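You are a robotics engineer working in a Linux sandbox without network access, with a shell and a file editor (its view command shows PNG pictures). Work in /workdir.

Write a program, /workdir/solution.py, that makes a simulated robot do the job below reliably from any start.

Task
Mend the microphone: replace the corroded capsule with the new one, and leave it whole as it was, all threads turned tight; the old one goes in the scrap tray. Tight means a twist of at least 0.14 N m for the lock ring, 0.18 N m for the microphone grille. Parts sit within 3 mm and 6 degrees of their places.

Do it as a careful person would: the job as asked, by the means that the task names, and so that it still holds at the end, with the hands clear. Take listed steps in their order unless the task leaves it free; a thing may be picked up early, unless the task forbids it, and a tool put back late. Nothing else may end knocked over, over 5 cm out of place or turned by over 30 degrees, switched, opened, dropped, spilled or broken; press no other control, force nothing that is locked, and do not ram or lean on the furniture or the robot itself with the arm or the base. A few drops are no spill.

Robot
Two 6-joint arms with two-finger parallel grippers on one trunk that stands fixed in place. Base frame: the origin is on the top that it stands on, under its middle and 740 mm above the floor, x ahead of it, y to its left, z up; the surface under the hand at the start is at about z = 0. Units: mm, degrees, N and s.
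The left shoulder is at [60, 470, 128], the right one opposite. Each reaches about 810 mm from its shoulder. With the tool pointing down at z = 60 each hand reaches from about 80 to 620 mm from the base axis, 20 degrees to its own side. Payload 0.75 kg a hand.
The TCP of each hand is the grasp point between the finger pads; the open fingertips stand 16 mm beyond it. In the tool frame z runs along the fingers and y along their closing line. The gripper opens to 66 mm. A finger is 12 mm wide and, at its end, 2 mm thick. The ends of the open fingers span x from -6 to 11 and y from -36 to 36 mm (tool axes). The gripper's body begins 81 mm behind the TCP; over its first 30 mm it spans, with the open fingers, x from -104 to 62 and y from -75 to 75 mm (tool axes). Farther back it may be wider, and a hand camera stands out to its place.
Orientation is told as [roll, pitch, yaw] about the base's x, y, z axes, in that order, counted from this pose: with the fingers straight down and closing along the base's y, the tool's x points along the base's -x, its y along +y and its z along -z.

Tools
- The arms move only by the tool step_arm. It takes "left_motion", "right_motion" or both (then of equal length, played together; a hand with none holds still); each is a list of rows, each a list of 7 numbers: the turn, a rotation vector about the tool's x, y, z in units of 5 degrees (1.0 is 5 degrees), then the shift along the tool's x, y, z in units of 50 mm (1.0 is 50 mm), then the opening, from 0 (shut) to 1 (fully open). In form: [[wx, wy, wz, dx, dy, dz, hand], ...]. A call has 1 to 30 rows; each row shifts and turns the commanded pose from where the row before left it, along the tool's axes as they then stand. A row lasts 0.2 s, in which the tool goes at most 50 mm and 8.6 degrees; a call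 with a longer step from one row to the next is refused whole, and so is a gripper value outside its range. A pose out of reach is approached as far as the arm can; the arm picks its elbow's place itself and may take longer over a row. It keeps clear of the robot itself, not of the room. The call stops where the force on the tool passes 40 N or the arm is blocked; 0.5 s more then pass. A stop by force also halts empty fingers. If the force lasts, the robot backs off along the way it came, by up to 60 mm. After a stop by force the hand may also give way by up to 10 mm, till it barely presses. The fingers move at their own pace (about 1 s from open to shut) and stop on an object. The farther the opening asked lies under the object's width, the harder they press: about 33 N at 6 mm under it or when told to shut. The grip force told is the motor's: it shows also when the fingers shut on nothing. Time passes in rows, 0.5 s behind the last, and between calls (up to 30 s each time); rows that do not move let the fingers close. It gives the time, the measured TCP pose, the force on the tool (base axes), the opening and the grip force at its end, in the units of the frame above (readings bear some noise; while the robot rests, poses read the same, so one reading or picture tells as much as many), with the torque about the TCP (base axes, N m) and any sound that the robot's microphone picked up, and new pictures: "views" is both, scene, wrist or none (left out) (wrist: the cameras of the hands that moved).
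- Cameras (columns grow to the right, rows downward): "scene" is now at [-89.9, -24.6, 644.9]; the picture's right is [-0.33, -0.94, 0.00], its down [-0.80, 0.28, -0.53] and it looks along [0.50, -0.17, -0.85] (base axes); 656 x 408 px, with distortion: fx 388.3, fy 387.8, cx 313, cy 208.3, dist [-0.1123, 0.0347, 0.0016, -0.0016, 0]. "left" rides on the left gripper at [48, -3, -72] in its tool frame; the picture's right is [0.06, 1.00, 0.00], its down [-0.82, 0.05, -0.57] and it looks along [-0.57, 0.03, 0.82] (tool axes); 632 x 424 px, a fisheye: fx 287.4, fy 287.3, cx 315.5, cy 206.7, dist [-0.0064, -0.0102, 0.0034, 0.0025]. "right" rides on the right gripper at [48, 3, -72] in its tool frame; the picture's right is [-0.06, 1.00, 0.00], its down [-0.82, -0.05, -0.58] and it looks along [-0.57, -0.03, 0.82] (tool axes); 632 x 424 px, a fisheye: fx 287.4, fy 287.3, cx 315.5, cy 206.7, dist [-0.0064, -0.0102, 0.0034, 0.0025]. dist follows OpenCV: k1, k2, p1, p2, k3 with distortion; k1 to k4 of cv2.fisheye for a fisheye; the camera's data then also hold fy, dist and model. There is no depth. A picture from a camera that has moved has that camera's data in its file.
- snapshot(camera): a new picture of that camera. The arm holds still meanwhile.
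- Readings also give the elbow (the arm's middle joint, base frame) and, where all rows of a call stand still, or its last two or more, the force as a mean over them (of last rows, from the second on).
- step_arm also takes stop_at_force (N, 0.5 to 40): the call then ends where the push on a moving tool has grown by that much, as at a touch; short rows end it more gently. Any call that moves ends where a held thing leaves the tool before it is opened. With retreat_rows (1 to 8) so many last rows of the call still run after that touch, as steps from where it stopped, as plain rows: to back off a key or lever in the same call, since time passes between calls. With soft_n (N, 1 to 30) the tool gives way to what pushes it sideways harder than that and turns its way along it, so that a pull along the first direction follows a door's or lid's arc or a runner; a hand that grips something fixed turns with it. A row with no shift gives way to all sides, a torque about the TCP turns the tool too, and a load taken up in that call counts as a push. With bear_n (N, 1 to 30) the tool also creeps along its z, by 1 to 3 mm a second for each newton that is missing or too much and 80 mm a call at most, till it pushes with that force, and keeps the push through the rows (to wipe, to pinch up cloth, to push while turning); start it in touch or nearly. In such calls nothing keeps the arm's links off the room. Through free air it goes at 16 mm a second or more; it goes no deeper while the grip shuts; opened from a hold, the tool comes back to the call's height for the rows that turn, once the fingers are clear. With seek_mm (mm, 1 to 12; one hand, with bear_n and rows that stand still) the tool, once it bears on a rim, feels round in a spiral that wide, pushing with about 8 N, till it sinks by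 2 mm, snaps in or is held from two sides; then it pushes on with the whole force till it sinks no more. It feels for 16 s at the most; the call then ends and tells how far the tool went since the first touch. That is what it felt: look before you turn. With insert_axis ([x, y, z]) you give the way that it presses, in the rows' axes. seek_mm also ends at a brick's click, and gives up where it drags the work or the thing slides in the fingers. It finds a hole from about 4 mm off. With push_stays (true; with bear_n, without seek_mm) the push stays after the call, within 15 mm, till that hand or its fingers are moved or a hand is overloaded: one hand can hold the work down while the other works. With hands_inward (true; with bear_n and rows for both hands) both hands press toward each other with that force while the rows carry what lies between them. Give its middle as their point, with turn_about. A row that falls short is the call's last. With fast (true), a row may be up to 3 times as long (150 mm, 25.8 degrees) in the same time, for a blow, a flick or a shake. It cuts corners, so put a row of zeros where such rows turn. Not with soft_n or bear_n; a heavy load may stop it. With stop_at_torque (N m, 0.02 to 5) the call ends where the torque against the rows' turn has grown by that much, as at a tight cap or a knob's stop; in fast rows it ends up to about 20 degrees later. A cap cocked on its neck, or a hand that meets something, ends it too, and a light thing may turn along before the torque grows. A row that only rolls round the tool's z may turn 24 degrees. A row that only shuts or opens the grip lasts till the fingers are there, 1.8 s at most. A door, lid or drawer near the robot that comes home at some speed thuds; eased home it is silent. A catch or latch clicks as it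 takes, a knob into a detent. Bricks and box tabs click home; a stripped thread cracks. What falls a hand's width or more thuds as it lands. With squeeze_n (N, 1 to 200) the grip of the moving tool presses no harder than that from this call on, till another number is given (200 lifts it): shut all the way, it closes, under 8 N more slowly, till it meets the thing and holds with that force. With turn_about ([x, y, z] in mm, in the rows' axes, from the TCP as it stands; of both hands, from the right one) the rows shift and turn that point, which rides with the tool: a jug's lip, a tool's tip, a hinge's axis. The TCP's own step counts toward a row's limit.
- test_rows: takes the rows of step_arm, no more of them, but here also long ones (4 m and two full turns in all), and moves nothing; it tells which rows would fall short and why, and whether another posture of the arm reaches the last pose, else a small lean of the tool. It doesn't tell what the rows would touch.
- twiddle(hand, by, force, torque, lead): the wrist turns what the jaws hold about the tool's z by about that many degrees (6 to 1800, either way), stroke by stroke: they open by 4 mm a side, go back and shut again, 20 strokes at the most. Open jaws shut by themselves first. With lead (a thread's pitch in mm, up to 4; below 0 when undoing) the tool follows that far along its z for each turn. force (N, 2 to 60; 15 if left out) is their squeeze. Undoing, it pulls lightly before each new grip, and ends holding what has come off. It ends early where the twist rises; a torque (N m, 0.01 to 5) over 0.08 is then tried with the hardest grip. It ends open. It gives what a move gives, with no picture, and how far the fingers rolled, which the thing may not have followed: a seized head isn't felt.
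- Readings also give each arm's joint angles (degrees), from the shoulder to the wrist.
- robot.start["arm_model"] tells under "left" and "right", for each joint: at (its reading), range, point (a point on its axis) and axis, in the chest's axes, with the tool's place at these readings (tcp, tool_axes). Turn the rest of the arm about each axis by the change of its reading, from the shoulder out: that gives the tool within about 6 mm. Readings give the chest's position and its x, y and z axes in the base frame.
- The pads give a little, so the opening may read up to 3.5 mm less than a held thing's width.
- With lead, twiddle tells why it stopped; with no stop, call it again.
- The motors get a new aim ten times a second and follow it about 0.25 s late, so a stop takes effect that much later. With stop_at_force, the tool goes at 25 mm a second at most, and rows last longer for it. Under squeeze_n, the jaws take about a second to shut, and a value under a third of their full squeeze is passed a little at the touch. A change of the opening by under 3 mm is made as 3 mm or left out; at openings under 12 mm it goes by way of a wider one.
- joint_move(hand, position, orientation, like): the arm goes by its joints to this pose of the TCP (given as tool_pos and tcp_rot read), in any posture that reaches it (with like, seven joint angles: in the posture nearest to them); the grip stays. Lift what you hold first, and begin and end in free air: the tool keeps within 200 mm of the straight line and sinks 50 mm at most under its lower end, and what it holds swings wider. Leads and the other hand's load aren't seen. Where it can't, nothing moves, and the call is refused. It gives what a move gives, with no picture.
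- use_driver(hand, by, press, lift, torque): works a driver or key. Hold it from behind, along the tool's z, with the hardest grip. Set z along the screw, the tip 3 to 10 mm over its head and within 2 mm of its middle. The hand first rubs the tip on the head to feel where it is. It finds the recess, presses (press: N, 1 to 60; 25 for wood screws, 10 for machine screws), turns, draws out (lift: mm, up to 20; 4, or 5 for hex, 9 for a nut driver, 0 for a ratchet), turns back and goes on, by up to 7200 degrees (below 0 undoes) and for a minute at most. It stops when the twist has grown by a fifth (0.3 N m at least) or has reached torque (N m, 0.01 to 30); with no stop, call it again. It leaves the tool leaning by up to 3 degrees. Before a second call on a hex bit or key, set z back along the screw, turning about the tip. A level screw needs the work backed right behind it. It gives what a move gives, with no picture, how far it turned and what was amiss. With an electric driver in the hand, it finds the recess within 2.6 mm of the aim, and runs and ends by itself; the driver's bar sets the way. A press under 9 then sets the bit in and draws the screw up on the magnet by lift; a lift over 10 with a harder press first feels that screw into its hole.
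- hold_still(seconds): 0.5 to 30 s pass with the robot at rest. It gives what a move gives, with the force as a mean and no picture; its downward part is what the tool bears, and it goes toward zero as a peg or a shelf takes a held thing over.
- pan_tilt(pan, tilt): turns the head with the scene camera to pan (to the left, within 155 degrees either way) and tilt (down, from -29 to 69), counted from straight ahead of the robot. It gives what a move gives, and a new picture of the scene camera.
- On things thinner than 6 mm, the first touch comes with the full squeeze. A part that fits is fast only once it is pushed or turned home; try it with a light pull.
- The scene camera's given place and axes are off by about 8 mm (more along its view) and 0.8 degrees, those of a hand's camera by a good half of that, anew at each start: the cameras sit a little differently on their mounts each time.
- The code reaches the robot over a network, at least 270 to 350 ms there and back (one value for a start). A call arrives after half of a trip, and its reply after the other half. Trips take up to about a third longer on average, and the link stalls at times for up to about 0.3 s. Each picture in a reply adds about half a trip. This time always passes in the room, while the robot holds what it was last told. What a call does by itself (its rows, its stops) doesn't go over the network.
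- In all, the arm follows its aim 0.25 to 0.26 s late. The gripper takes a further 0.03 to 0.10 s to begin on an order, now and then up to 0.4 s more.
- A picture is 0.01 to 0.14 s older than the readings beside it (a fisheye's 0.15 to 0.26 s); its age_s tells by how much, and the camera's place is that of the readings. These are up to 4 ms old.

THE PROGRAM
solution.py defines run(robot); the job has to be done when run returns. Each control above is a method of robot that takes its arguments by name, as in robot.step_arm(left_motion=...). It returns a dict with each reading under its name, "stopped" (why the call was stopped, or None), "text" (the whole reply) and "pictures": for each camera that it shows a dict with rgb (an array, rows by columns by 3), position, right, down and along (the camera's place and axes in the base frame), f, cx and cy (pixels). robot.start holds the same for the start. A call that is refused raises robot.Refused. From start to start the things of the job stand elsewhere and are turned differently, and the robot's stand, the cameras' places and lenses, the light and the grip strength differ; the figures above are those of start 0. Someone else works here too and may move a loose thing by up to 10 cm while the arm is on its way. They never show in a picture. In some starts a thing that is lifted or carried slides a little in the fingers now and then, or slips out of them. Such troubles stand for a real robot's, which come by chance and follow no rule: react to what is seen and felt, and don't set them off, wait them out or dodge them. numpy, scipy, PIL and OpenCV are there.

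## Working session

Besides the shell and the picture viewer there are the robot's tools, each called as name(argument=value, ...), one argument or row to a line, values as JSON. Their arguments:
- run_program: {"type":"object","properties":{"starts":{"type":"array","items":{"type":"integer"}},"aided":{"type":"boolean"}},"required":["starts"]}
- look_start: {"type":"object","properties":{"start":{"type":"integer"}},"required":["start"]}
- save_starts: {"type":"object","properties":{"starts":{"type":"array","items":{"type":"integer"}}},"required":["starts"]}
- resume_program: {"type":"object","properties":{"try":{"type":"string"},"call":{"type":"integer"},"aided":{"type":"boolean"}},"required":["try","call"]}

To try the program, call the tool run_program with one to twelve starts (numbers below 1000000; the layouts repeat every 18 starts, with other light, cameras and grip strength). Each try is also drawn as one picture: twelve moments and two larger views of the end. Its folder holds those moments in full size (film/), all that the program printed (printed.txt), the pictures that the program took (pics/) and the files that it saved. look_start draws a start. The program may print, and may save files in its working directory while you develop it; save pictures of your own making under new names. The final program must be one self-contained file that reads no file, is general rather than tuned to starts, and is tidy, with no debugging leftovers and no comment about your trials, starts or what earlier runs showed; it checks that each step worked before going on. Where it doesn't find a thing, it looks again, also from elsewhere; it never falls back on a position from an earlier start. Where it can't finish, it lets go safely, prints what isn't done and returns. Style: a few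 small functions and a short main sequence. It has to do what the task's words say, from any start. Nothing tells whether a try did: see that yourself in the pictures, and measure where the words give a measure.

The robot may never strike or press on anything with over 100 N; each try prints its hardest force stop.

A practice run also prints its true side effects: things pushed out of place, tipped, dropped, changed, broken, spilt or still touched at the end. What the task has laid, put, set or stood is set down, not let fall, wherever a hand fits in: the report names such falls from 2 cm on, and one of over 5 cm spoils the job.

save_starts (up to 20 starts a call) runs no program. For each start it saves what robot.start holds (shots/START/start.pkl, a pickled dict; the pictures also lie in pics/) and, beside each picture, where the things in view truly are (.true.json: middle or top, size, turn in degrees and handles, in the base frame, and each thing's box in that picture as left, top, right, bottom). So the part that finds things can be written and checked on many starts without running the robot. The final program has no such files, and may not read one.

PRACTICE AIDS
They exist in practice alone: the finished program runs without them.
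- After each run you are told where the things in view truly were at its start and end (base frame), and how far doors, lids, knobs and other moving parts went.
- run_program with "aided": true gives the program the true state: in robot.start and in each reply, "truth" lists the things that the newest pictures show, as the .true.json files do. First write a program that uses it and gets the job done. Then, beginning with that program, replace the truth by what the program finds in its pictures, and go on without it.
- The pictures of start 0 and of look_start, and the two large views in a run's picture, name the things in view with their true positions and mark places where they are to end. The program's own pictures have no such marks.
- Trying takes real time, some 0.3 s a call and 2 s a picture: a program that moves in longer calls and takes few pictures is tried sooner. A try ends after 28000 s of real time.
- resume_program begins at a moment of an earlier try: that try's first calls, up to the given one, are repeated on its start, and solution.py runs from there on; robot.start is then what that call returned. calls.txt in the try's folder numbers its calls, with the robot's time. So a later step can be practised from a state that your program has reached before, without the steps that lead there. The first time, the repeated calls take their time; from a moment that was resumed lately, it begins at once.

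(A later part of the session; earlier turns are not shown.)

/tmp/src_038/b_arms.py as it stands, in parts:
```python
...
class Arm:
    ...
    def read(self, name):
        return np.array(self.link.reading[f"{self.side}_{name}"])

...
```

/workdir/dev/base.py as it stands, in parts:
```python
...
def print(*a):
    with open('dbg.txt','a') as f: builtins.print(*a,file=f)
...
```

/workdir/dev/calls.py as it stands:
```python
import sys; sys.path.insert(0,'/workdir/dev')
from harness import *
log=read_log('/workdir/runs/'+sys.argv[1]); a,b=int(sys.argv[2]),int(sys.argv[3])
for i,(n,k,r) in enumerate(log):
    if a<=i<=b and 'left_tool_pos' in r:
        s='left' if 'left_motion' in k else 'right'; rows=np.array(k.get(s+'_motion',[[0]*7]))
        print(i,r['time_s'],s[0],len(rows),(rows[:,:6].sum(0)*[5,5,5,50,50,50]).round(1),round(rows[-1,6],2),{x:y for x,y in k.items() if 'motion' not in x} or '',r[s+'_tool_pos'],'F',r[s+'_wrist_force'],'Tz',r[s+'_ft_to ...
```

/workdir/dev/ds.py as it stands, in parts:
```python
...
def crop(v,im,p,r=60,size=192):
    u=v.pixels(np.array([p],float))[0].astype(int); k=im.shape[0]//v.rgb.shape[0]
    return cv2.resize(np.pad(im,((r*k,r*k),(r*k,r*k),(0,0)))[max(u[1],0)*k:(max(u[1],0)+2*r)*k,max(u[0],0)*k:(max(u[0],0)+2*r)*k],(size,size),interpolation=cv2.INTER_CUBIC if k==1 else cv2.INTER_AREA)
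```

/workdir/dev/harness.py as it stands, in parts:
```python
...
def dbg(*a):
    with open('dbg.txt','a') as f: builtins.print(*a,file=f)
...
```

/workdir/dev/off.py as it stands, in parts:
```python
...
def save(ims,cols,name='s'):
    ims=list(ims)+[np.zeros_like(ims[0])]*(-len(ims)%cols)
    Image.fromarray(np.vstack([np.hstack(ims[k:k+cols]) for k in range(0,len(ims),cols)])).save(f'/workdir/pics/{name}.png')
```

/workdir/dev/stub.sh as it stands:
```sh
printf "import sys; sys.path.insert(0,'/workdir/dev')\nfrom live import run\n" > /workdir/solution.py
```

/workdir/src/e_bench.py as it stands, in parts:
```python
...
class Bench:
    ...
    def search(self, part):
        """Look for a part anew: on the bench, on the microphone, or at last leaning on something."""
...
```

View /tmp/m.png

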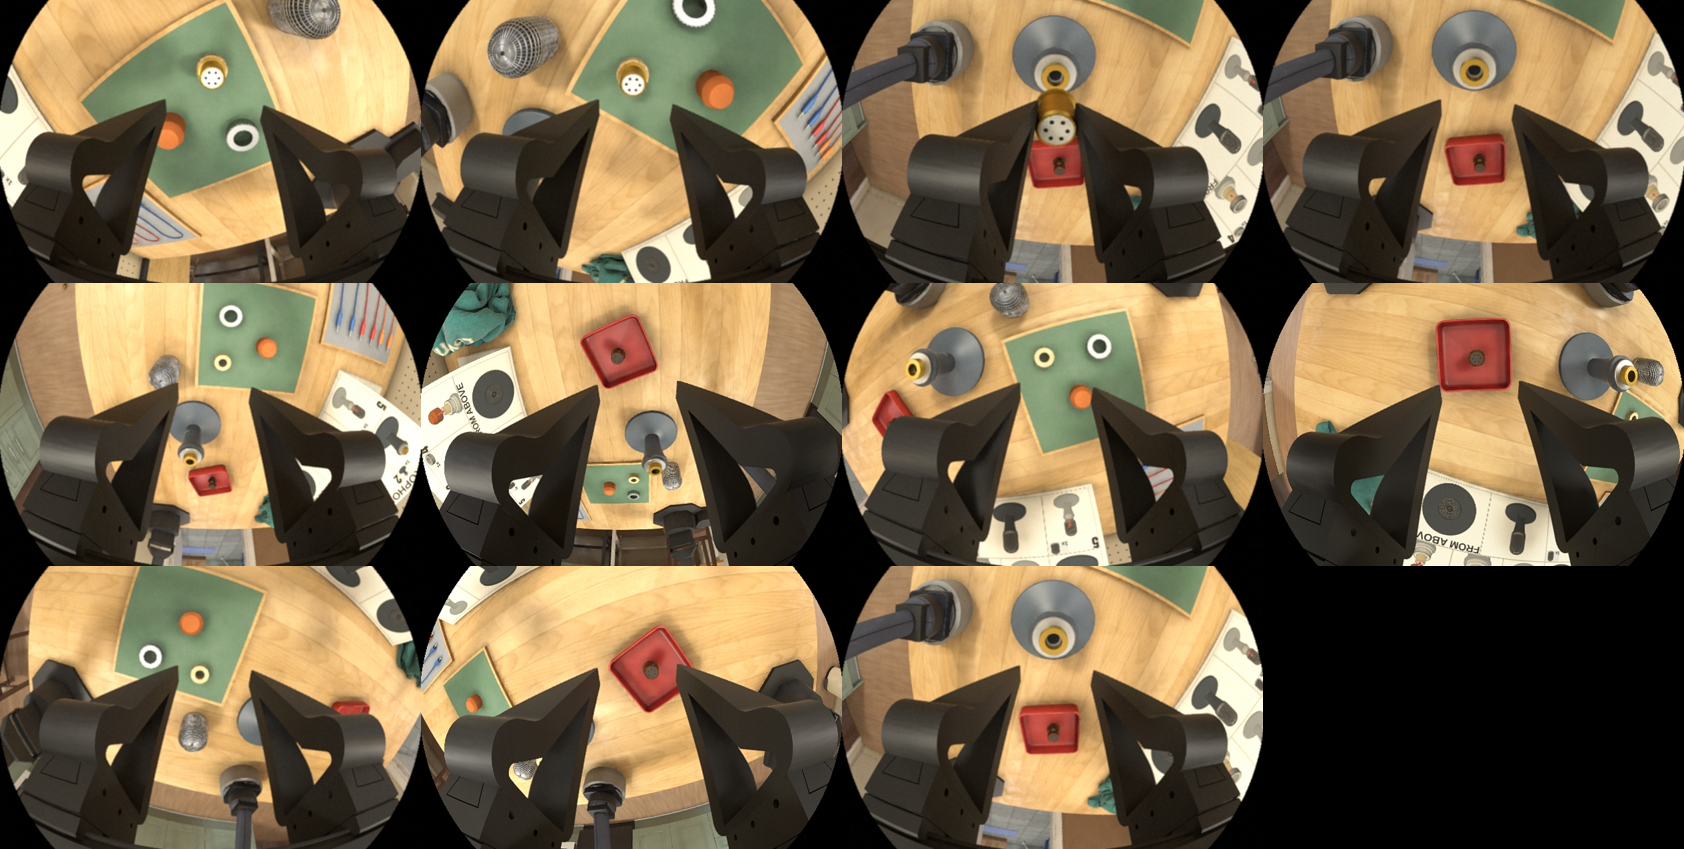

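```bash
cd /workdir; cp solution.py /tmp/solution_039.py; sh dev/stub.sh; sed -n 210,232p runs/039_start2000/calls.txt | awk '{printf "%s:%s ",$1,$2}'; cat dev/harness.py
```

```text
210:371.4 211:372.4 212:373.4 213:374.6 214:376.0 215:377.4 216:378.6 217:380.1 218:381.5 219:382.5 220:383.9 221:385.9 222:387.6 223:388.6 224:391.4 225:392.8 226:393.9 227:396.8 228:397.8 229:402.9 230:404.0 231:407.8 232:410.6 import os,glob,pickle,builtins,time
import numpy as np
from PIL import Image
np.set_printoptions(precision=2,suppress=True,linewidth=250)
def dbg(*a):
    with open('dbg.txt','a') as f: builtins.print(*a,file=f)
def slim(r,files):
    d={k:v for k,v in r.items() if k!='pictures'}
    d['pictures']={c:{**{a:b for a,b in p.items() if a!='rgb'},'file':files.get(c)} for c,p in (r.get('pictures') or {}).items()}
    return d
def fat(r):
    d=dict(r); d['pictures']={c:{**p,'rgb':np.array(Image.open(p['file']).convert('RGB'))} for c,p in r['pictures'].items()}
    return d
def read_log(run):
    out=[]
    with open(run+'/log.pk','rb') as f:
        while True:
            try: out.append(pickle.load(f))
            except EOFError: return out
class Dev:
    """Logs every call; replays the first calls of an earlier try."""
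    def __init__(s,robot,replay=None,upto=0):
        s.r=robot; s.Refused=robot.Refused if robot else Exception; s.n=0; s.old=read_log('/workdir/runs/'+replay)[:upto+1] if replay else []
        s.f=open('log.pk','wb')
        if s.old: s.start=fat(s.old[0][2]); s.put(s.old[0])
        else: s.start=robot.start; s.put(('start',{},slim(s.start,s.files(s.start))))
        s.last=s.start; s.truth=s.start.get('truth')
    def files(s,r):
        out={}
        for c,p in (r.get('pictures') or {}).items():
            fs=sorted(glob.glob(os.getcwd()+f'/pics/*_{c}.png'),key=lambda f:int(f.split('/')[-1].split('_')[0]))
            out[c]=fs[-1] if fs else None
        return out
    def put(s,e): pickle.dump(e,s.f); s.f.flush()
    def __getattr__(s,n):
        def f(**k):
            if s.n+1<len(s.old):
                s.n+=1; e=s.old[s.n]
                if e[0]!=n: raise RuntimeError(f'replay mismatch at {s.n}: {e[0]} vs {n}')
                s.put(e)
                if 'refused' in e[2]: raise s.Refused(e[2]['refused'])
                r=fat(e[2])
            else:
                try: r=getattr(s.r,n)(**k)
                except s.Refused as x:
                    s.n+=1; s.put((n,k,{'refused':str(x),'pictures':{}})); dbg('REFUSED',s.n,n,x); raise
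                s.n+=1; s.put((n,k,slim(r,s.files(r))))
            if 'left_tool_pos' in r: s.last=r
            if r.get('truth'): s.truth=r['truth']
            return r
        return f
def extra(r):
    return [l for l in r['text'].split('\n') if not l.startswith(('left_','right_','chest','head','time_s','left joints allow','right joints allow'))]
def show(arm,tag=''):
    r=arm.link.reading; p,R=arm.pose()
    dbg(f"[{arm.link.robot.n}] {tag} t={r['time_s']} p={p.round(1)} z={np.degrees(R[:2,2]).round(1)} yaw={np.degrees(np.arctan2(-R[1,0],-R[0,0])):.0f} F={arm.read('wrist_force')} T={arm.read('ft_torque')} w={arm.read('width')} g={arm.read('grip_force')}",r['stopped'] or '',extra(r) or '')
def things(dev,*names):
    for t in dev.truth or []:
        if 'centre' in t and any(n in t['name'] for n in names or ('desk','grille','caps','ring','foam','wind')): dbg('    T',t['name'],t['centre'],t.get('size'),'yaw',t.get('yaw'),'tilt',t.get('tilt'))
def true_of(truth,name):
    return [t for t in truth if name in t['name'] and 'centre' in t][0]
```

run_program(
  starts=[2000],
  aided=true,
)

```text
start 2000: the program ran to its end; ended at 852 s after 490 calls; force stops 0; side effects: none; picture: runs/040_start2000/film.png
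truly, at the start (base frame, mm): desk microphone middle [176.0, 15.0, 60.0], turned -108.0 degrees; new capsule middle [225.0, 170.0, 29.0], turned -90.0 degrees; microphone grille middle [176.0, 15.0, 134.0], turned -108.0 degrees; scrap tray top [229.0, -184.0, 4.0], turned -71.0 degrees; microphone board middle [285.0, 220.0, 11.0], turned -90.0 degrees; scrap tray middle [229.0, -184.0, 15.0], turned -71.0 degrees; microphone leaflet middle [571.0, -28.0, 133.0], turned -95.0 degrees; blue plug middle [449.0, 296.0, 15.0], turned 49.0 degrees; blue plug middle [487.0, 296.0, 15.0], turned 42.0 degrees; red plug middle [521.0, 296.0, 15.0], turned 42.0 degrees; teal t-shirt middle [522.0, -352.0, 44.0], its own corners (two of the hem, then the upper outer ends) [[428.0, -360.0, 4.0], [532.0, -333.0, 2.0], [441.0, -481.0, 12.0], [453.0, -293.0, 1.0]], the middle of its top edge [632.0, -384.0, 4.0], 12% lying open; red plug middle [559.0, 296.0, 15.0], turned 76.0 degrees; blue patch lead middle [468.0, 393.0, 11.0]; short lead board middle [540.0, 360.0, 5.0], turned -90.0 degrees; orange plug middle [593.0, 296.0, 15.0], turned 54.0 degrees; red patch lead middle [540.0, 392.0, 11.0]
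truly, at the end (base frame, mm): desk microphone middle [174.0, 15.0, 60.0], turned -109.0 degrees; microphone grille middle [174.0, 15.0, 134.0], turned -82.0 degrees; corroded capsule middle [231.0, -180.0, 22.0], turned -128.0 degrees; scrap tray top [229.0, -184.0, 4.0], turned -71.0 degrees; microphone board middle [283.0, 223.0, 11.0], turned -91.0 degrees; scrap tray middle [229.0, -184.0, 15.0], turned -71.0 degrees; blue plug middle [449.0, 296.0, 15.0], turned 49.0 degrees; blue patch lead middle [468.0, 393.0, 11.0]; teal t-shirt middle [522.0, -352.0, 44.0], its own corners (two of the hem, then the upper outer ends) [[428.0, -360.0, 4.0], [532.0, -333.0, 2.0], [441.0, -481.0, 12.0], [453.0, -293.0, 1.0]], the middle of its top edge [632.0, -384.0, 4.0], 12% lying open; blue plug middle [487.0, 296.0, 15.0], turned 42.0 degrees; red plug middle [521.0, 296.0, 15.0], turned 42.0 degrees; red patch lead middle [540.0, 392.0, 11.0]; short lead board middle [540.0, 360.0, 5.0], turned -90.0 degrees; red plug middle [559.0, 296.0, 15.0], turned 76.0 degrees; orange plug middle [593.0, 296.0, 15.0], turned 54.0 degrees
Done: the new capsule is in, both threads are tight and the old capsule is in the scrap tray.
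```

```bash
cd /workdir; grep -n -A16 "CARRY new" runs/040_start2000/dbg.txt | cut -c1-210; awk 'NR>=200 && NR<=245 {printf "%s:%.1f ",$1,$2-p} {p=$2}' runs/039_start2000/calls.txt; echo; echo; awk 'NR>=200 && NR<=245 {printf "%s:%.1f ",$1,$2-p} {p=$2}' runs/040_start2000/calls.txt; cat runs/039_start2000/pics/243_left.json | head -c 600
```

```text
89:CARRY new capsule left 0 [224.41 168.11  12.22] [0. 0. 1.] -> [174.35  13.64 109.  ] [0. 0. 1.]
90-      [203] 239_left M[175,15,60]-108 N[225,170,29]-90 F[301,209,24]-74 R[300,70,7]-83 G[121,149,34]-25 O[231,-180,22]-128
91-   part new capsule score 1.4 flipped 0.61 [224.43 168.26  12.22] [0. 0. 1.] moved [0.01 0.14]
92-[207] closed on new capsule t=369 l p=[224.9 168.   47.7] tw=3 F=[ 0.7 -1.4  8.5] Tz=-0.03 w=20.7 g=17.5  
93-      [210] 246_left M[175,15,60]-108 N[176,15,190]-110 F[299,212,24]-75 R[300,70,7]-83 G[121,149,34]-25 O[231,-180,22]-128
94-   in hand new capsule 0.98 shift [0.49 0.49 0.74] pitch 1.0 ('true-tcp', array([  2.2 ,   2.69, -18.22]), 0)
95-   mic [174.29  13.13] moved [-0.06 -0.5 ] 0.87
96-[213] entry t=377 l p=[174.3  13.  162.1] tw=-3 F=[-1.1  1.9 -3.7] Tz=-0.04 w=20.7 g=17.7  
97-[216] lowered 0.8 t=381 l p=[174.4  12.6 145.3] tw=-3 F=[-2.1  4.5  2.6] Tz=0.01 w=20.7 g=17.3  
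98-      [219] 256_left M[175,15,60]-108 N[176,15,127]-110 F[299,212,24]-75 R[300,70,7]-83 G[121,149,34]-25 O[231,-180,22]-128
99-   mic [174.24  12.7 ] moved [-0.05 -0.43] 0.9
100-   mounted new capsule 0 likeness 0.25 edges 1.0 [ 0.16  0.04 -0.76]
101-CARRY lock ring left 0 [300.19  67.5    0.  ] [0. 0. 1.] -> [174.24  12.7  114.7 ] [0. 0. 1.]
102-      [222] 259_left M[175,15,60]-108 N[176,15,127]-110 F[299,212,24]-75 R[300,70,7]-83 G[121,149,34]-25 O[231,-180,22]-128
103-   part lock ring score 2.01 flipped 1.26 [300.08  67.9    0.  ] [0. 0. 1.] moved [-0.12  0.4 ]
104-[227] closed on lock ring t=397 l p=[300.3  68.9  17.1] tw=0 F=[ 3.  -6.4 -0.6] Tz=0.02 w=0.0 g=13.1  
105-SETBACK the fingers missed the lock ring
200:1.2 201:1.1 202:1.0 203:1.6 204:2.2 205:1.8 206:1.1 207:1.6 208:1.0 209:1.1 210:1.0 211:1.0 212:1.0 213:1.2 214:1.4 215:1.4 216:1.2 217:1.5 218:1.4 219:1.0 220:1.4 221:2.0 222:1.7 223:1.0 224:2.8 225:1.4 226:1.1 227:2.9 228:1.0 229:5.1 230:1.1 231:3.8 232:2.8 233:1.2 234:1.0 235:2.8 236:1.5 237:1.0 238:2.9 239:1.0 240:5.0 241:1.0 242:2.4 243:1.0 244:2.8 245:1.0 

200:2.9 201:3.8 202:1.7 203:1.0 204:1.5 205:1.2 206:1.3 207:1.6 208:2.2 209:1.8 210:1.0 211:1.5 212:1.0 213:1.0 214:1.4 215:1.3 216:1.0 217:1.6 218:1.6 219:1.0 220:2.0 221:2.0 222:1.0 223:1.5 224:1.3 225:1.2 226:1.0 227:1.6 228:2.2 229:2.5 230:4.0 231:1.6 232:1.0 233:1.8 234:4.0 235:1.8 236:1.0 237:1.8 238:3.8 239:1.6 240:1.0 241:2.5 242:1.0 243:4.3 244:1.6 245:1.0 {"position": [160.3, 61.5, 281.4], "right": [0.9688, 0.246, 0.0319], "down": [0.1846, -0.801, 0.5694], "along": [0.1656, -0.5458, -0.8214], "f": 287.4, "cx": 315.5, "cy": 206.7, "fy": 287.3, "dist": [-0.0064, -0.0102, 0.0034, 0.0025], "model": "fisheye", "age_s": 0.203}
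```

```bash
cd /workdir; sed -n 105,125p runs/040_start2000/dbg.txt | cut -c1-190; cat > solution.py <<'E'
import numpy as np
def run(robot):
    r=robot.start
    print({k:r[k] for k in ('time_s','left_tool_pos','left_tcp_rot','left_wrist_force','left_width','left_grip_force','stopped')}); print(r['text'][-300:])
    r=robot.snapshot(camera='left')
    for t in r.get('truth',[]):
        if 'caps' in t['name'] or 'desk' in t['name']: print(t['name'],t.get('centre'),t.get('tilt'))
E
```

```text
SETBACK the fingers missed the lock ring
[227] setback t=397 l p=[300.3  68.9  17.1] tw=0 F=[ 3.  -6.4 -0.6] Tz=0.02 w=0.0 g=13.1  
[227] setback t=397 r p=[ 225.4 -332.4  260.9] tw=28 F=[ 0.4 -0.1  0.7] Tz=-0.02 w=40.7 g=0.0  
      [232] 270_left M[175,15,60]-108 N[176,15,127]-110 F[299,212,24]-75 R[282,4,7]-82 G[121,149,34]-25 O[231,-180,22]-128
      [236] 274_left M[175,15,60]-108 N[176,15,127]-110 F[299,212,24]-75 R[282,4,7]-82 G[121,149,34]-25 O[231,-180,22]-128
      [240] 279_left M[175,15,60]-108 N[176,15,127]-110 F[299,212,24]-75 R[282,4,7]-82 G[121,149,34]-25 O[231,-180,22]-128
   rest lock ring -0.22 -0.11 -0.25 -0.26 -0.27 -0.27
   inspect lock ring [300.08  67.9    0.  ] -> -0.11 [265.94  38.31  24.01] [ 0.  0. -1.]
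fixtures [172.  12.   0.] 0.78144366 [ 224. -184.    0.] 0.8631373
   blob [280.   4.   0.] 0.5752994
      [253] 293_left M[175,15,60]-108 N[176,15,127]-110 F[299,212,24]-75 R[282,4,7]-82 G[121,149,34]-25 O[231,-180,22]-128
      [257] 297_left M[175,15,60]-108 N[176,15,127]-110 F[299,212,24]-75 R[282,4,7]-82 G[121,149,34]-25 O[231,-180,22]-128
      [261] 302_left M[175,15,60]-108 N[176,15,127]-110 F[299,212,24]-75 R[282,4,7]-82 G[121,149,34]-25 O[231,-180,22]-128
   rest lock ring 1.82 1.21 0.50 0.51 0.49 0.48
   inspect lock ring [280.   4.   0.] -> 1.82 [280.99   1.52   0.33] [0. 0. 1.]
CARRY lock ring left 0 [280.99   1.52   0.33] [0. 0. 1.] -> [172.   12.  114.7] [0. 0. 1.]
      [265] 306_left M[175,15,60]-108 N[176,15,127]-110 F[299,212,24]-75 R[282,4,7]-82 G[121,149,34]-25 O[231,-180,22]-128
   part lock ring score 1.94 flipped 1.25 [281.23   1.62   0.33] [0. 0. 1.] moved [0.23 0.1 ]
[273] closed on lock ring t=491 l p=[280.9   1.6  20. ] tw=46 F=[-0.4  1.4 -0.8] Tz=0.0 w=34.8 g=25.7  
      [277] 319_left M[175,15,60]-108 N[176,15,127]-110 F[299,212,24]-75 R[173,12,185]-146 G[121,149,34]-25 O[231,-180,22]-128
   in hand lock ring 0.71 shift [-2.78  0.67  1.16] pitch -3.7 ('true-tcp', array([  2.31,   0.33, -12.23]), 0)
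```

resume_program(
  try="039_start2000",
  call=216,
  aided=true,
)

```text
start 2000: the program ran to its end; ended at 379 s after 1 calls; force stops 0; side effects: mic capsule is still touched; picture: runs/041_start2000/film.png
truly, at the start (base frame, mm): desk microphone middle [176.0, 15.0, 60.0], turned -108.0 degrees; new capsule middle [225.0, 170.0, 29.0], turned -90.0 degrees; microphone grille middle [176.0, 15.0, 134.0], turned -108.0 degrees; scrap tray top [229.0, -184.0, 4.0], turned -71.0 degrees; microphone board middle [285.0, 220.0, 11.0], turned -90.0 degrees; scrap tray middle [229.0, -184.0, 15.0], turned -71.0 degrees; microphone leaflet middle [571.0, -28.0, 133.0], turned -95.0 degrees; blue plug middle [449.0, 296.0, 15.0], turned 49.0 degrees; blue plug middle [487.0, 296.0, 15.0], turned 42.0 degrees; red plug middle [521.0, 296.0, 15.0], turned 42.0 degrees; teal t-shirt middle [522.0, -352.0, 44.0], its own corners (two of the hem, then the upper outer ends) [[428.0, -360.0, 4.0], [532.0, -333.0, 2.0], [441.0, -481.0, 12.0], [453.0, -293.0, 1.0]], the middle of its top edge [632.0, -384.0, 4.0], 12% lying open; red plug middle [559.0, 296.0, 15.0], turned 76.0 degrees; blue patch lead middle [468.0, 393.0, 11.0]; short lead board middle [540.0, 360.0, 5.0], turned -90.0 degrees; orange plug middle [593.0, 296.0, 15.0], turned 54.0 degrees; red patch lead middle [540.0, 392.0, 11.0]
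truly, at the end (base frame, mm): desk microphone middle [176.0, 15.0, 60.0], turned -108.0 degrees; new capsule middle [177.0, 13.0, 138.0], turned -111.0 degrees; foam sock middle [301.0, 208.0, 24.0], turned -75.0 degrees; lock ring middle [231.0, 258.0, 16.0], turned -73.0 degrees; microphone grille middle [121.0, 149.0, 34.0], turned -25.0 degrees; corroded capsule middle [233.0, -178.0, 22.0], turned -128.0 degrees; scrap tray top [229.0, -183.0, 4.0], turned -71.0 degrees; scrap tray middle [229.0, -183.0, 15.0], turned -71.0 degrees; microphone board middle [285.0, 220.0, 11.0], turned -90.0 degrees; teal t-shirt middle [522.0, -352.0, 44.0], its own corners (two of the hem, then the upper outer ends) [[428.0, -360.0, 4.0], [532.0, -333.0, 2.0], [441.0, -481.0, 12.0], [453.0, -293.0, 1.0]], the middle of its top edge [632.0, -384.0, 4.0], 12% lying open; microphone leaflet middle [571.0, -28.0, 133.0], turned -95.0 degrees; blue plug middle [487.0, 296.0, 15.0], turned 42.0 degrees
{'time_s': 378.6, 'left_tool_pos': [178.2, 12.3, 151.2], 'left_tcp_rot': [1.9, -0.8, -79.3], 'left_wrist_force': [-0.1, -1.4, 12.6], 'left_width': 20.7, 'left_grip_force': 18.3, 'stopped': None}
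1
right_joint angles: [39.4, -26.7, 0.0, 109.5, 1.2, 96.8, -28.2]
right_elbow: [-3.1, -522.0, 423.0]
left joints allow a turn about the tool's z of: [170.0, -170.0]
chest position: [-0.1, -0.1, 128.0]
chest axes: [[1.0, 0.0, 0.0001], [0.0, 1.0, 0.0], [-0.0001, 0.0, 1.0]]
head pan, tilt: [12.1, 68.8]
desk microphone [176.0, 15.0, 60.0] 0
new capsule [177.0, 13.0, 138.0] 5
corroded capsule [233.0, -178.0, 22.0] 0
```

resume_program(
  try="039_start2000",
  call=212,
  aided=true,
)

```text
start 2000: the program ran to its end; ended at 374 s after 1 calls; force stops 0; side effects: mic capsule is still touched; picture: runs/042_start2000/film.png
truly, at the start (base frame, mm): desk microphone middle [176.0, 15.0, 60.0], turned -108.0 degrees; new capsule middle [225.0, 170.0, 29.0], turned -90.0 degrees; microphone grille middle [176.0, 15.0, 134.0], turned -108.0 degrees; scrap tray top [229.0, -184.0, 4.0], turned -71.0 degrees; microphone board middle [285.0, 220.0, 11.0], turned -90.0 degrees; scrap tray middle [229.0, -184.0, 15.0], turned -71.0 degrees; microphone leaflet middle [571.0, -28.0, 133.0], turned -95.0 degrees; blue plug middle [449.0, 296.0, 15.0], turned 49.0 degrees; blue plug middle [487.0, 296.0, 15.0], turned 42.0 degrees; red plug middle [521.0, 296.0, 15.0], turned 42.0 degrees; teal t-shirt middle [522.0, -352.0, 44.0], its own corners (two of the hem, then the upper outer ends) [[428.0, -360.0, 4.0], [532.0, -333.0, 2.0], [441.0, -481.0, 12.0], [453.0, -293.0, 1.0]], the middle of its top edge [632.0, -384.0, 4.0], 12% lying open; red plug middle [559.0, 296.0, 15.0], turned 76.0 degrees; blue patch lead middle [468.0, 393.0, 11.0]; short lead board middle [540.0, 360.0, 5.0], turned -90.0 degrees; orange plug middle [593.0, 296.0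, 15.0], turned 54.0 degrees; red patch lead middle [540.0, 392.0, 11.0]
truly, at the end (base frame, mm): desk microphone middle [176.0, 15.0, 60.0], turned -108.0 degrees; new capsule middle [177.0, 13.0, 140.0], turned -110.0 degrees; foam sock middle [301.0, 208.0, 24.0], turned -75.0 degrees; lock ring middle [231.0, 258.0, 16.0], turned -73.0 degrees; microphone grille middle [121.0, 149.0, 34.0], turned -25.0 degrees; corroded capsule middle [233.0, -178.0, 22.0], turned -128.0 degrees; scrap tray top [229.0, -183.0, 4.0], turned -71.0 degrees; scrap tray middle [229.0, -183.0, 15.0], turned -71.0 degrees; microphone board middle [285.0, 220.0, 11.0], turned -90.0 degrees; teal t-shirt middle [522.0, -352.0, 44.0], its own corners (two of the hem, then the upper outer ends) [[428.0, -360.0, 4.0], [532.0, -333.0, 2.0], [441.0, -481.0, 12.0], [453.0, -293.0, 1.0]], the middle of its top edge [632.0, -384.0, 4.0], 12% lying open; microphone leaflet middle [571.0, -28.0, 133.0], turned -95.0 degrees; blue plug middle [487.0, 296.0, 15.0], turned 42.0 degrees
{'time_s': 373.4, 'left_tool_pos': [177.8, 11.7, 156.3], 'left_tcp_rot': [1.6, -0.1, -79.3], 'left_wrist_force': [0.6, -3.7, 1.7], 'left_width': 20.7, 'left_grip_force': 18.3, 'stopped': None}
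rce: 0.1
right_joint angles: [39.4, -26.7, 0.0, 109.5, 1.2, 96.8, -28.2]
right_elbow: [-3.1, -522.0, 423.0]
left joints allow a turn about the tool's z of: [170.0, -170.0]
chest position: [-0.1, -0.1, 128.0]
chest axes: [[1.0, 0.0, 0.0], [0.0, 1.0, 0.0], [0.0, 0.0, 1.0]]
head pan, tilt: [12.1, 68.8]
desk microphone [176.0, 15.0, 60.0] 0
new capsule [177.0, 12.0, 140.0] 1
corroded capsule [233.0, -178.0, 22.0] 0
```

resume_program(
  try="039_start2000",
  call=220,
  aided=true,
)

```text
start 2000: the program ran to its end; ended at 384 s after 1 calls; force stops 0; side effects: mic capsule is still touched; picture: runs/043_start2000/film.png
truly, at the start (base frame, mm): desk microphone middle [176.0, 15.0, 60.0], turned -108.0 degrees; new capsule middle [225.0, 170.0, 29.0], turned -90.0 degrees; microphone grille middle [176.0, 15.0, 134.0], turned -108.0 degrees; scrap tray top [229.0, -184.0, 4.0], turned -71.0 degrees; microphone board middle [285.0, 220.0, 11.0], turned -90.0 degrees; scrap tray middle [229.0, -184.0, 15.0], turned -71.0 degrees; microphone leaflet middle [571.0, -28.0, 133.0], turned -95.0 degrees; blue plug middle [449.0, 296.0, 15.0], turned 49.0 degrees; blue plug middle [487.0, 296.0, 15.0], turned 42.0 degrees; red plug middle [521.0, 296.0, 15.0], turned 42.0 degrees; teal t-shirt middle [522.0, -352.0, 44.0], its own corners (two of the hem, then the upper outer ends) [[428.0, -360.0, 4.0], [532.0, -333.0, 2.0], [441.0, -481.0, 12.0], [453.0, -293.0, 1.0]], the middle of its top edge [632.0, -384.0, 4.0], 12% lying open; red plug middle [559.0, 296.0, 15.0], turned 76.0 degrees; blue patch lead middle [468.0, 393.0, 11.0]; short lead board middle [540.0, 360.0, 5.0], turned -90.0 degrees; orange plug middle [593.0, 296.0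, 15.0], turned 54.0 degrees; red patch lead middle [540.0, 392.0, 11.0]
truly, at the end (base frame, mm): desk microphone middle [176.0, 15.0, 60.0], turned -108.0 degrees; new capsule middle [177.0, 13.0, 138.0], turned -113.0 degrees; foam sock middle [301.0, 208.0, 24.0], turned -75.0 degrees; lock ring middle [231.0, 258.0, 16.0], turned -73.0 degrees; microphone grille middle [121.0, 149.0, 34.0], turned -25.0 degrees; corroded capsule middle [233.0, -178.0, 22.0], turned -128.0 degrees; scrap tray top [229.0, -183.0, 4.0], turned -71.0 degrees; scrap tray middle [229.0, -183.0, 15.0], turned -71.0 degrees; microphone board middle [285.0, 220.0, 11.0], turned -90.0 degrees; teal t-shirt middle [522.0, -352.0, 44.0], its own corners (two of the hem, then the upper outer ends) [[428.0, -360.0, 4.0], [532.0, -333.0, 2.0], [441.0, -481.0, 12.0], [453.0, -293.0, 1.0]], the middle of its top edge [632.0, -384.0, 4.0], 12% lying open; microphone leaflet middle [571.0, -28.0, 133.0], turned -95.0 degrees; blue plug middle [487.0, 296.0, 15.0], turned 42.0 degrees
{'time_s': 383.9, 'left_tool_pos': [178.5, 11.4, 147.9], 'left_tcp_rot': [1.7, -0.9, -79.4], 'left_wrist_force': [-0.8, 2.7, 12.6], 'left_width': 20.7, 'left_grip_force': 18.9, 'stopped': None}
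1
right_joint angles: [39.4, -26.7, 0.0, 109.5, 1.2, 96.8, -28.2]
right_elbow: [-3.1, -522.0, 423.0]
left joints allow a turn about the tool's z of: [170.0, -170.0]
chest position: [-0.1, -0.1, 128.0]
chest axes: [[1.0, 0.0, 0.0001], [0.0, 1.0, 0.0], [-0.0001, 0.0, 1.0]]
head pan, tilt: [12.1, 68.8]
desk microphone [176.0, 15.0, 60.0] 0
new capsule [177.0, 13.0, 138.0] 4
corroded capsule [233.0, -178.0, 22.0] 0
```

```bash
cd /workdir; python - <<'E'
from PIL import Image
W=Image.new('RGB',(1200,780))
for i,f in enumerate(['runs/039_start2000/pics/243_left.png','runs/040_start2000/pics/246_left.png']):
    W.paste(Image.open(f).crop((215,0,415,260)).resize((600,780),Image.LANCZOS),(600*i,0))
W.save('/tmp/m.png')
import re,glob,numpy as np
from collections import defaultdict
D=defaultdict(list)
for f in sorted(glob.glob('runs/03[3-8]_*/dbg.txt')+glob.glob('runs/040_*/dbg.txt')):
    name=None
    for l in open(f):
        if l.startswith('CARRY'): name=' '.join(l.split()[1:2])+(' mic' if re.search(r' (109|114\.7|104\.8)\s*\] \[0\. 0\. 1\.\]$',l.strip()) else ' bench')
        m=re.search(r'lowered (\S+) .*F=\[(.*?)\]',l)
        if m: D[name].append((float(m[1]),float(m[2].split()[2])))
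for k,v in sorted(D.items()):
    v=np.array(v); print(k,len(v),'z',np.percentile(v[:,0],[0,10,50,90,100]).round(1),'F',np.percentile(v[:,1],[0,10,50,90,100]).round(1))
    if 'mic' in k: print('   ',' '.join(f'{a:.1f}/{b:.0f}' for a,b in v))
E
```

```text
foam bench 58 z [-2.7 -1.  -0.3  0.6  2.1] F [ 0.7  1.3  3.4  5.4 13.2]
grille bench 60 z [-1.8 -0.7  0.8  2.7  4.8] F [ 0.9  1.8  7.1 14.6 20.2]
grille mic 27 z [-1.5 -0.5  1.1  3.8  5.2] F [-1.9  0.3  2.1  5.3 13.4]
    0.1/2 -0.5/1 -0.2/2 0.4/2 2.5/4 -0.5/0 1.9/2 2.1/2 3.0/0 2.7/2 -0.6/3 1.4/2 -1.5/4 1.0/3 5.0/6 4.8/0 -0.1/3 0.8/2 -0.4/2 1.0/2 1.1/2 3.1/13 1.8/-2 1.2/2 5.2/11 1.0/2 1.2/5
lock bench 56 z [-1.5 -0.8 -0.1  0.6  4.7] F [ 0.5  1.1  4.6  7.8 18.3]
lock mic 29 z [-1.7 -1.2  0.4  5.   5.7] F [-2.2  1.   2.6 11.9 13.5]
    1.3/1 0.2/2 2.9/2 -0.2/2 4.1/12 -1.2/5 5.1/12 -0.2/2 0.5/3 0.9/1 2.0/-2 4.4/12 -1.7/6 0.6/1 5.7/11 5.0/11 1.8/3 2.1/2 -0.4/4 -1.6/6 -1.0/2 5.5/14 0.4/2 -0.9/7 -0.5/2 -0.7/6 0.4/2 -0.9/4 -1.2/1
new bench 61 z [-2.8 -0.5  0.7  3.7 10.8] F [-2.3  1.5  3.7 11.  15.4]
old bench 40 z [-1.2 -0.6  0.   1.1  3.1] F [ 0.8  1.7  5.5 10.5 12.7]
```

View /tmp/m.png

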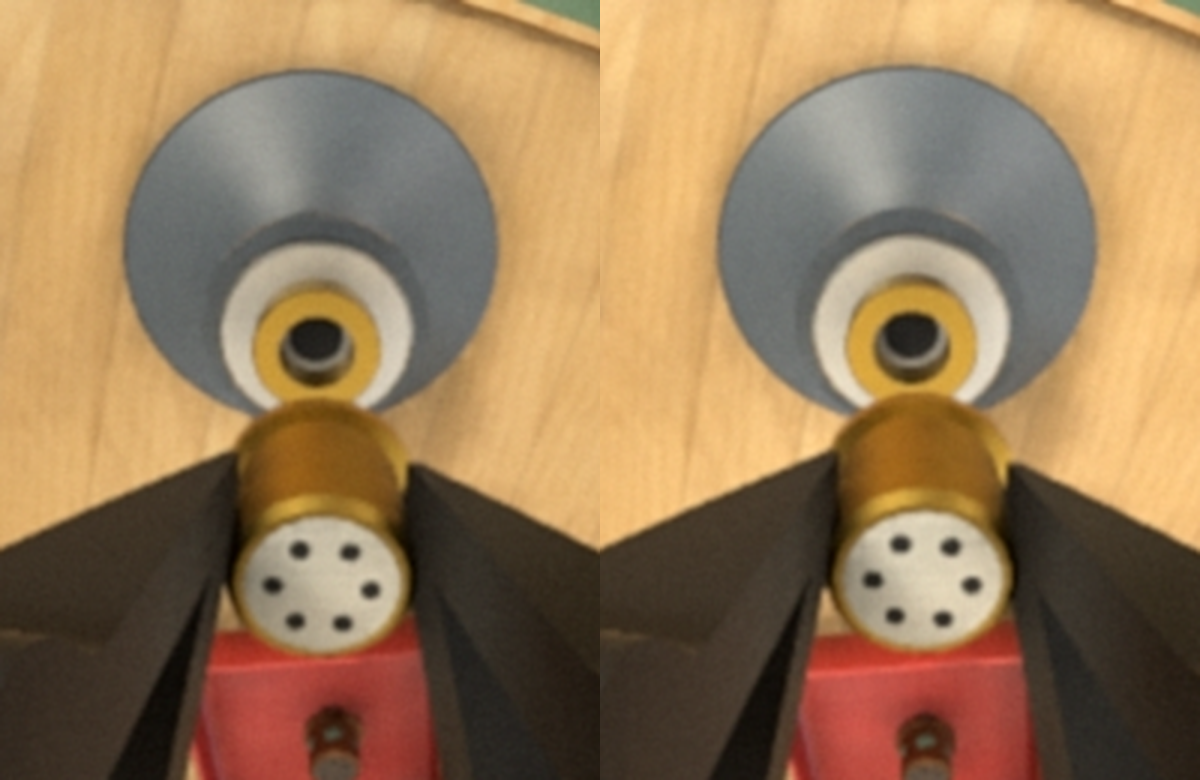

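```bash
cd /workdir; python dev/calls.py 040_start2000 209 218 | cut -c1-200; head -3 runs/040_start2000/dbg.txt | cut -c1-300; python - <<'E'
import re,glob,numpy as np
out=[]
for f in sorted(glob.glob('runs/03[3-8]_*/dbg.txt')+glob.glob('runs/040_*/dbg.txt')):
    L=open(f).read().split('\n')
    for i,l in enumerate(L):
        if l.startswith('CARRY new') and re.search(r' 109\.\s*\] \[0\. 0\. 1\.\]$',l.strip()):
            seg=[]
            for x in L[i+1:i+25]:
                if x.startswith(('CARRY','SETBACK','DROP')): break
                seg.append(x)
            low=[(m[1],m[2].split()[2]) for x in seg for m in [re.search(r'lowered (\S+) .*F=\[(.*?)\]',x)] if m]
            if not low: continue
            ih=[x for x in seg if 'in hand' in x][0]; k=seg.index(ih)
            tt=np.array(re.search(r'array\(\[(.*?)\]',ih)[1].split(','),float)
            M=np.array(re.search(r' M\[(.*?)\]',seg[k-1])[1].split(','),float)
            est=np.array(re.search(r'mic \[(.*?)\]',seg[k+1])[1].split(),float)
            ent=np.array(re.search(r'p=\[(.*?)\]',[x for x in seg if 'entry' in x][0])[1].split(),float)
            print(f.split('/')[1],l.split()[3:5],'err',(ent[:2]+tt[:2]-M[:2]).round(1),re.search(r'shift.*pitch \S+',ih)[0],low)
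E
```

```text
209 372.7 l 5 [  -0.     0.8   19.6 -124.6 -105.4   -0.3] 0.0  [176.7, 12.8, 205.9] F [-2.6, 8.7, -4.6] Tz 0.01 w 20.7 17.4  
210 373.7 l 1 [0. 0. 0. 0. 0. 0.] 0.0 {'views': 'wrist'} [176.7, 12.3, 205.9] F [-1.8, 9.1, -3.3] Tz 0.0 w 20.7 17.3  ['246_left.png']
211 375.2 l 2 [ 0.2 -1.1 -0.2  2.6 -0.1 41.8] 0.0  [177.2, 11.7, 157.5] F [2.4, -10.7, 0.5] Tz -0.01 w 20.7 17.4  
212 376.2 l 1 [ 0.1 -0.4 -0.1  0.8  0.1 -1.9] 0.0  [176.9, 12.4, 158.9] F [2.6, -10.2, 0.3] Tz 0.0 w 20.7 17.7  
213 377.2 l 1 [-0.2  0.2  0.1 -1.8  0.7 -1. ] 0.0  [177.2, 13.2, 159.8] F [-1.1, 1.9, -3.7] Tz -0.04 w 20.7 17.7  
214 378.6 l 3 [-0.1  1.1  0.2  1.6 -0.7 17.1] 0.0  [178.5, 13.3, 155.2] F [-1.0, -0.6, 1.7] Tz 0.0 w 20.7 17.1  
215 379.9 l 2 [ 0.3  0.2 -0.   0.  -2.1 10. ] 0.0  [177.0, 13.1, 145.4] F [0.3, -1.3, 1.6] Tz 0.0 w 20.7 17.6  
216 380.9 l 1 [ 0.1  0.1 -0.2 -0.4  0.9  2.8] 0.0  [177.2, 12.9, 143.0] F [-2.1, 4.5, 2.6] Tz 0.01 w 20.7 17.3  
217 382.5 l 1 [0. 0. 0. 0. 0. 0.] 0.62  [177.2, 12.9, 143.0] F [1.0, -2.1, 1.4] Tz 0.01 w 40.7 0.0  
218 384.1 l 4 [  0.   -1.7  -0.3  -1.    1.4 -79.1] 0.62  [177.2, 12.2, 209.4] F [-0.9, 2.6, -3.2] Tz 0.03 w 40.7 0.0  
calibration 0.1904105237151954 6758 [(array([-0.4, -0.3, -0.1,  1.8,  0.1, -1.3]), array([ 51.7,  -5. , -79.9])), (array([ 0.2, -0.5,  0.5, -1. ,  0.2, -2.2]), array([ 47.3,   0. , -72.9]))]
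fixtures [176.  12.   0.] 0.9032202 [ 228. -184.    0.] 0.81481713
CARRY grille left 0 [176.  12. 100.] [0. 0. 1.] -> [120. 148.   0.] [0. 0. 1.]
033_start0 ['left', '-15'] err [ 1.2 -0. ] shift [ 2.5   1.05 -0.2 ] pitch 1.9 [('1.7', '8.5')]
033_start10 ['left', '0'] err [0.6 0.9] shift [ 3.58  0.06 -1.59] pitch 4.1 [('1.2', '1.7')]
033_start11 ['left', '0'] err [1.2 1. ] shift [ 2.32  0.84 -3.75] pitch 1.8 [('2.1', '3.3')]
033_start13 ['left', '0'] err [-2.1 -0.8] shift [-3.07  1.02 -0.29] pitch -3.8 [('10.8', '12.4'), ('10.8', '11.1'), ('0.9', '3.2')]
033_start14 ['left', '0'] err [0.2 1.4] shift [-0.06  0.64 -0.82] pitch -0.7 [('-2.8', '2.2')]
033_start15 ['left', '0'] err [-0.1 -0.4] shift [-0.27  0.11 -0.8 ] pitch -0.3 [('0.3', '1.3')]
033_start16 ['left', '0'] err [-0.7  0.1] shift [-0.66  0.54  1.31] pitch 0.8 [('1.1', '3.')]
033_start17 ['left', '0'] err [1.2 0.7] shift [-3.93  1.42  0.48] pitch -4.6 [('3.2', '2.3')]
033_start4 ['left', '-15'] err [-0.  -2.7] shift [ 4.92  0.4  -5.87] pitch 4.1 [('-0.0', '4.3')]
033_start6 ['left', '-15'] err [-1.1 -0.6] shift [-1.76  0.76  5.72] pitch -1.5 [('3.8', '10.9')]
033_start8 ['right', '0'] err [-1.1  0.1] shift [-1.74  0.81  1.3 ] pitch -0.9 [('0.7', '2.1')]
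035_start18 ['left', '-15'] err [0.4 0.4] shift [-1.07  0.73  1.6 ] pitch 0.2 [('-0.1', '2.7')]
035_start20 ['left', '0'] err [1.3 0.1] shift [1.   1.07 4.42] pitch 2.1 [('4.3', '12.6')]
035_start30 ['left', '0'] err [1.7 0. ] shift [-1.7   1.67  1.73] pitch -0.6 [('0.3', '0.9')]
037_start1001 ['left', '0'] err [ 0.5 -0.4] shift [ 0.16  0.8  -0.15] pitch -0.4 [('2.4', '2.3')]
037_start1002 ['left', '0'] err [ 1.  -0.3] shift [ 1.93  1.52 -1.38] pitch 1.8 [('2.2', '0.9')]
037_start1008 ['left', '-15'] err [ 1.2 -0.7] shift [ 4.99  0.81 -3.43] pitch 3.0 [('2.0', '9.9')]
037_start1014 ['left', '-15'] err [-0.3 -0.1] shift [-1.    0.66  1.93] pitch 0.3 [('1.5', '1.5')]
037_start1015 ['left', '0'] err [ 0.3 -0.4] shift [-1.66  0.9   1.2 ] pitch -1.0 [('0.2', '7.')]
037_start1017 ['right', '0'] err [ 0.2 -0.1] shift [-0.74  0.36  1.47] pitch 0.3 [('1.4', '2.1')]
037_start1019 ['left', '0'] err [0.6 0.7] shift [ 2.67  1.28 -2.08] pitch 2.3 [('3.7', '-2.3')]
037_start25 ['left', '0'] err [ 0.3 -0.3] shift [-1.51  0.5   2.25] pitch -1.1 [('1.5', '11.9')]
038_start36 ['left', '-15'] err [ 0.4 -1.5] shift [-2.16  0.49  4.21] pitch -0.1 [('1.7', '8.1')]
038_start37 ['left', '0'] err [1.2 0.9] shift [-1.28  0.64  1.4 ] pitch -0.5 [('-0.1', '4.6')]
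038_start38 ['left', '0'] err [1.5 0.3] shift [-0.77  1.42  2.2 ] pitch 0.4 [('1.3', '6.7')]
038_start40 ['left', '-15'] err [-0.3  0.3] shift [ 4.07  0.72 -4.18] pitch 2.7 [('9.5', '10.5'), ('0.3', '0.5')]
038_start41 ['left', '0'] err [ 0.2 -1.5] shift [-1.79  0.06  1.98] pitch -0.4 [('1.7', '8.9')]
038_start45 ['right', '0'] err [0.7 1.3] shift [-2.1   0.07  2.58] pitch 0.1 [('0.5', '6.8')]
038_start46 ['left', '0'] err [-0.2 -0.7] shift [-1.64  0.74  2.36] pitch -0.8 [('0.5', '6.5')]
038_start52 ['left', '0'] err [-1.1  0. ] shift [ 6.95  0.58 -5.3 ] pitch 7.2 [('-0.0', '2.7')]
040_start2000 ['left', '0'] err [1.5 0.7] shift [0.49 0.49 0.74] pitch 1.0 [('0.8', '2.6')]
```

```bash
cd /workdir; ls runs/04[123]*/pics | head -20; python - <<'E'
from PIL import Image
import glob
W=Image.new('RGB',(1500,750))
for i,r in enumerate(['042','041','043']):
    f=sorted(glob.glob(f'runs/{r}_*/pics/*left.png'))[-1]
    W.paste(Image.open(f).crop((215,0,415,300)).resize((500,750),Image.LANCZOS),(500*i,0))
W.save('/tmp/m.png')
E
```

```text
runs/041_start2000/pics:
255_left.json
255_left.png

runs/042_start2000/pics:
251_left.json
251_left.png

runs/043_start2000/pics:
260_left.json
260_left.png
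```

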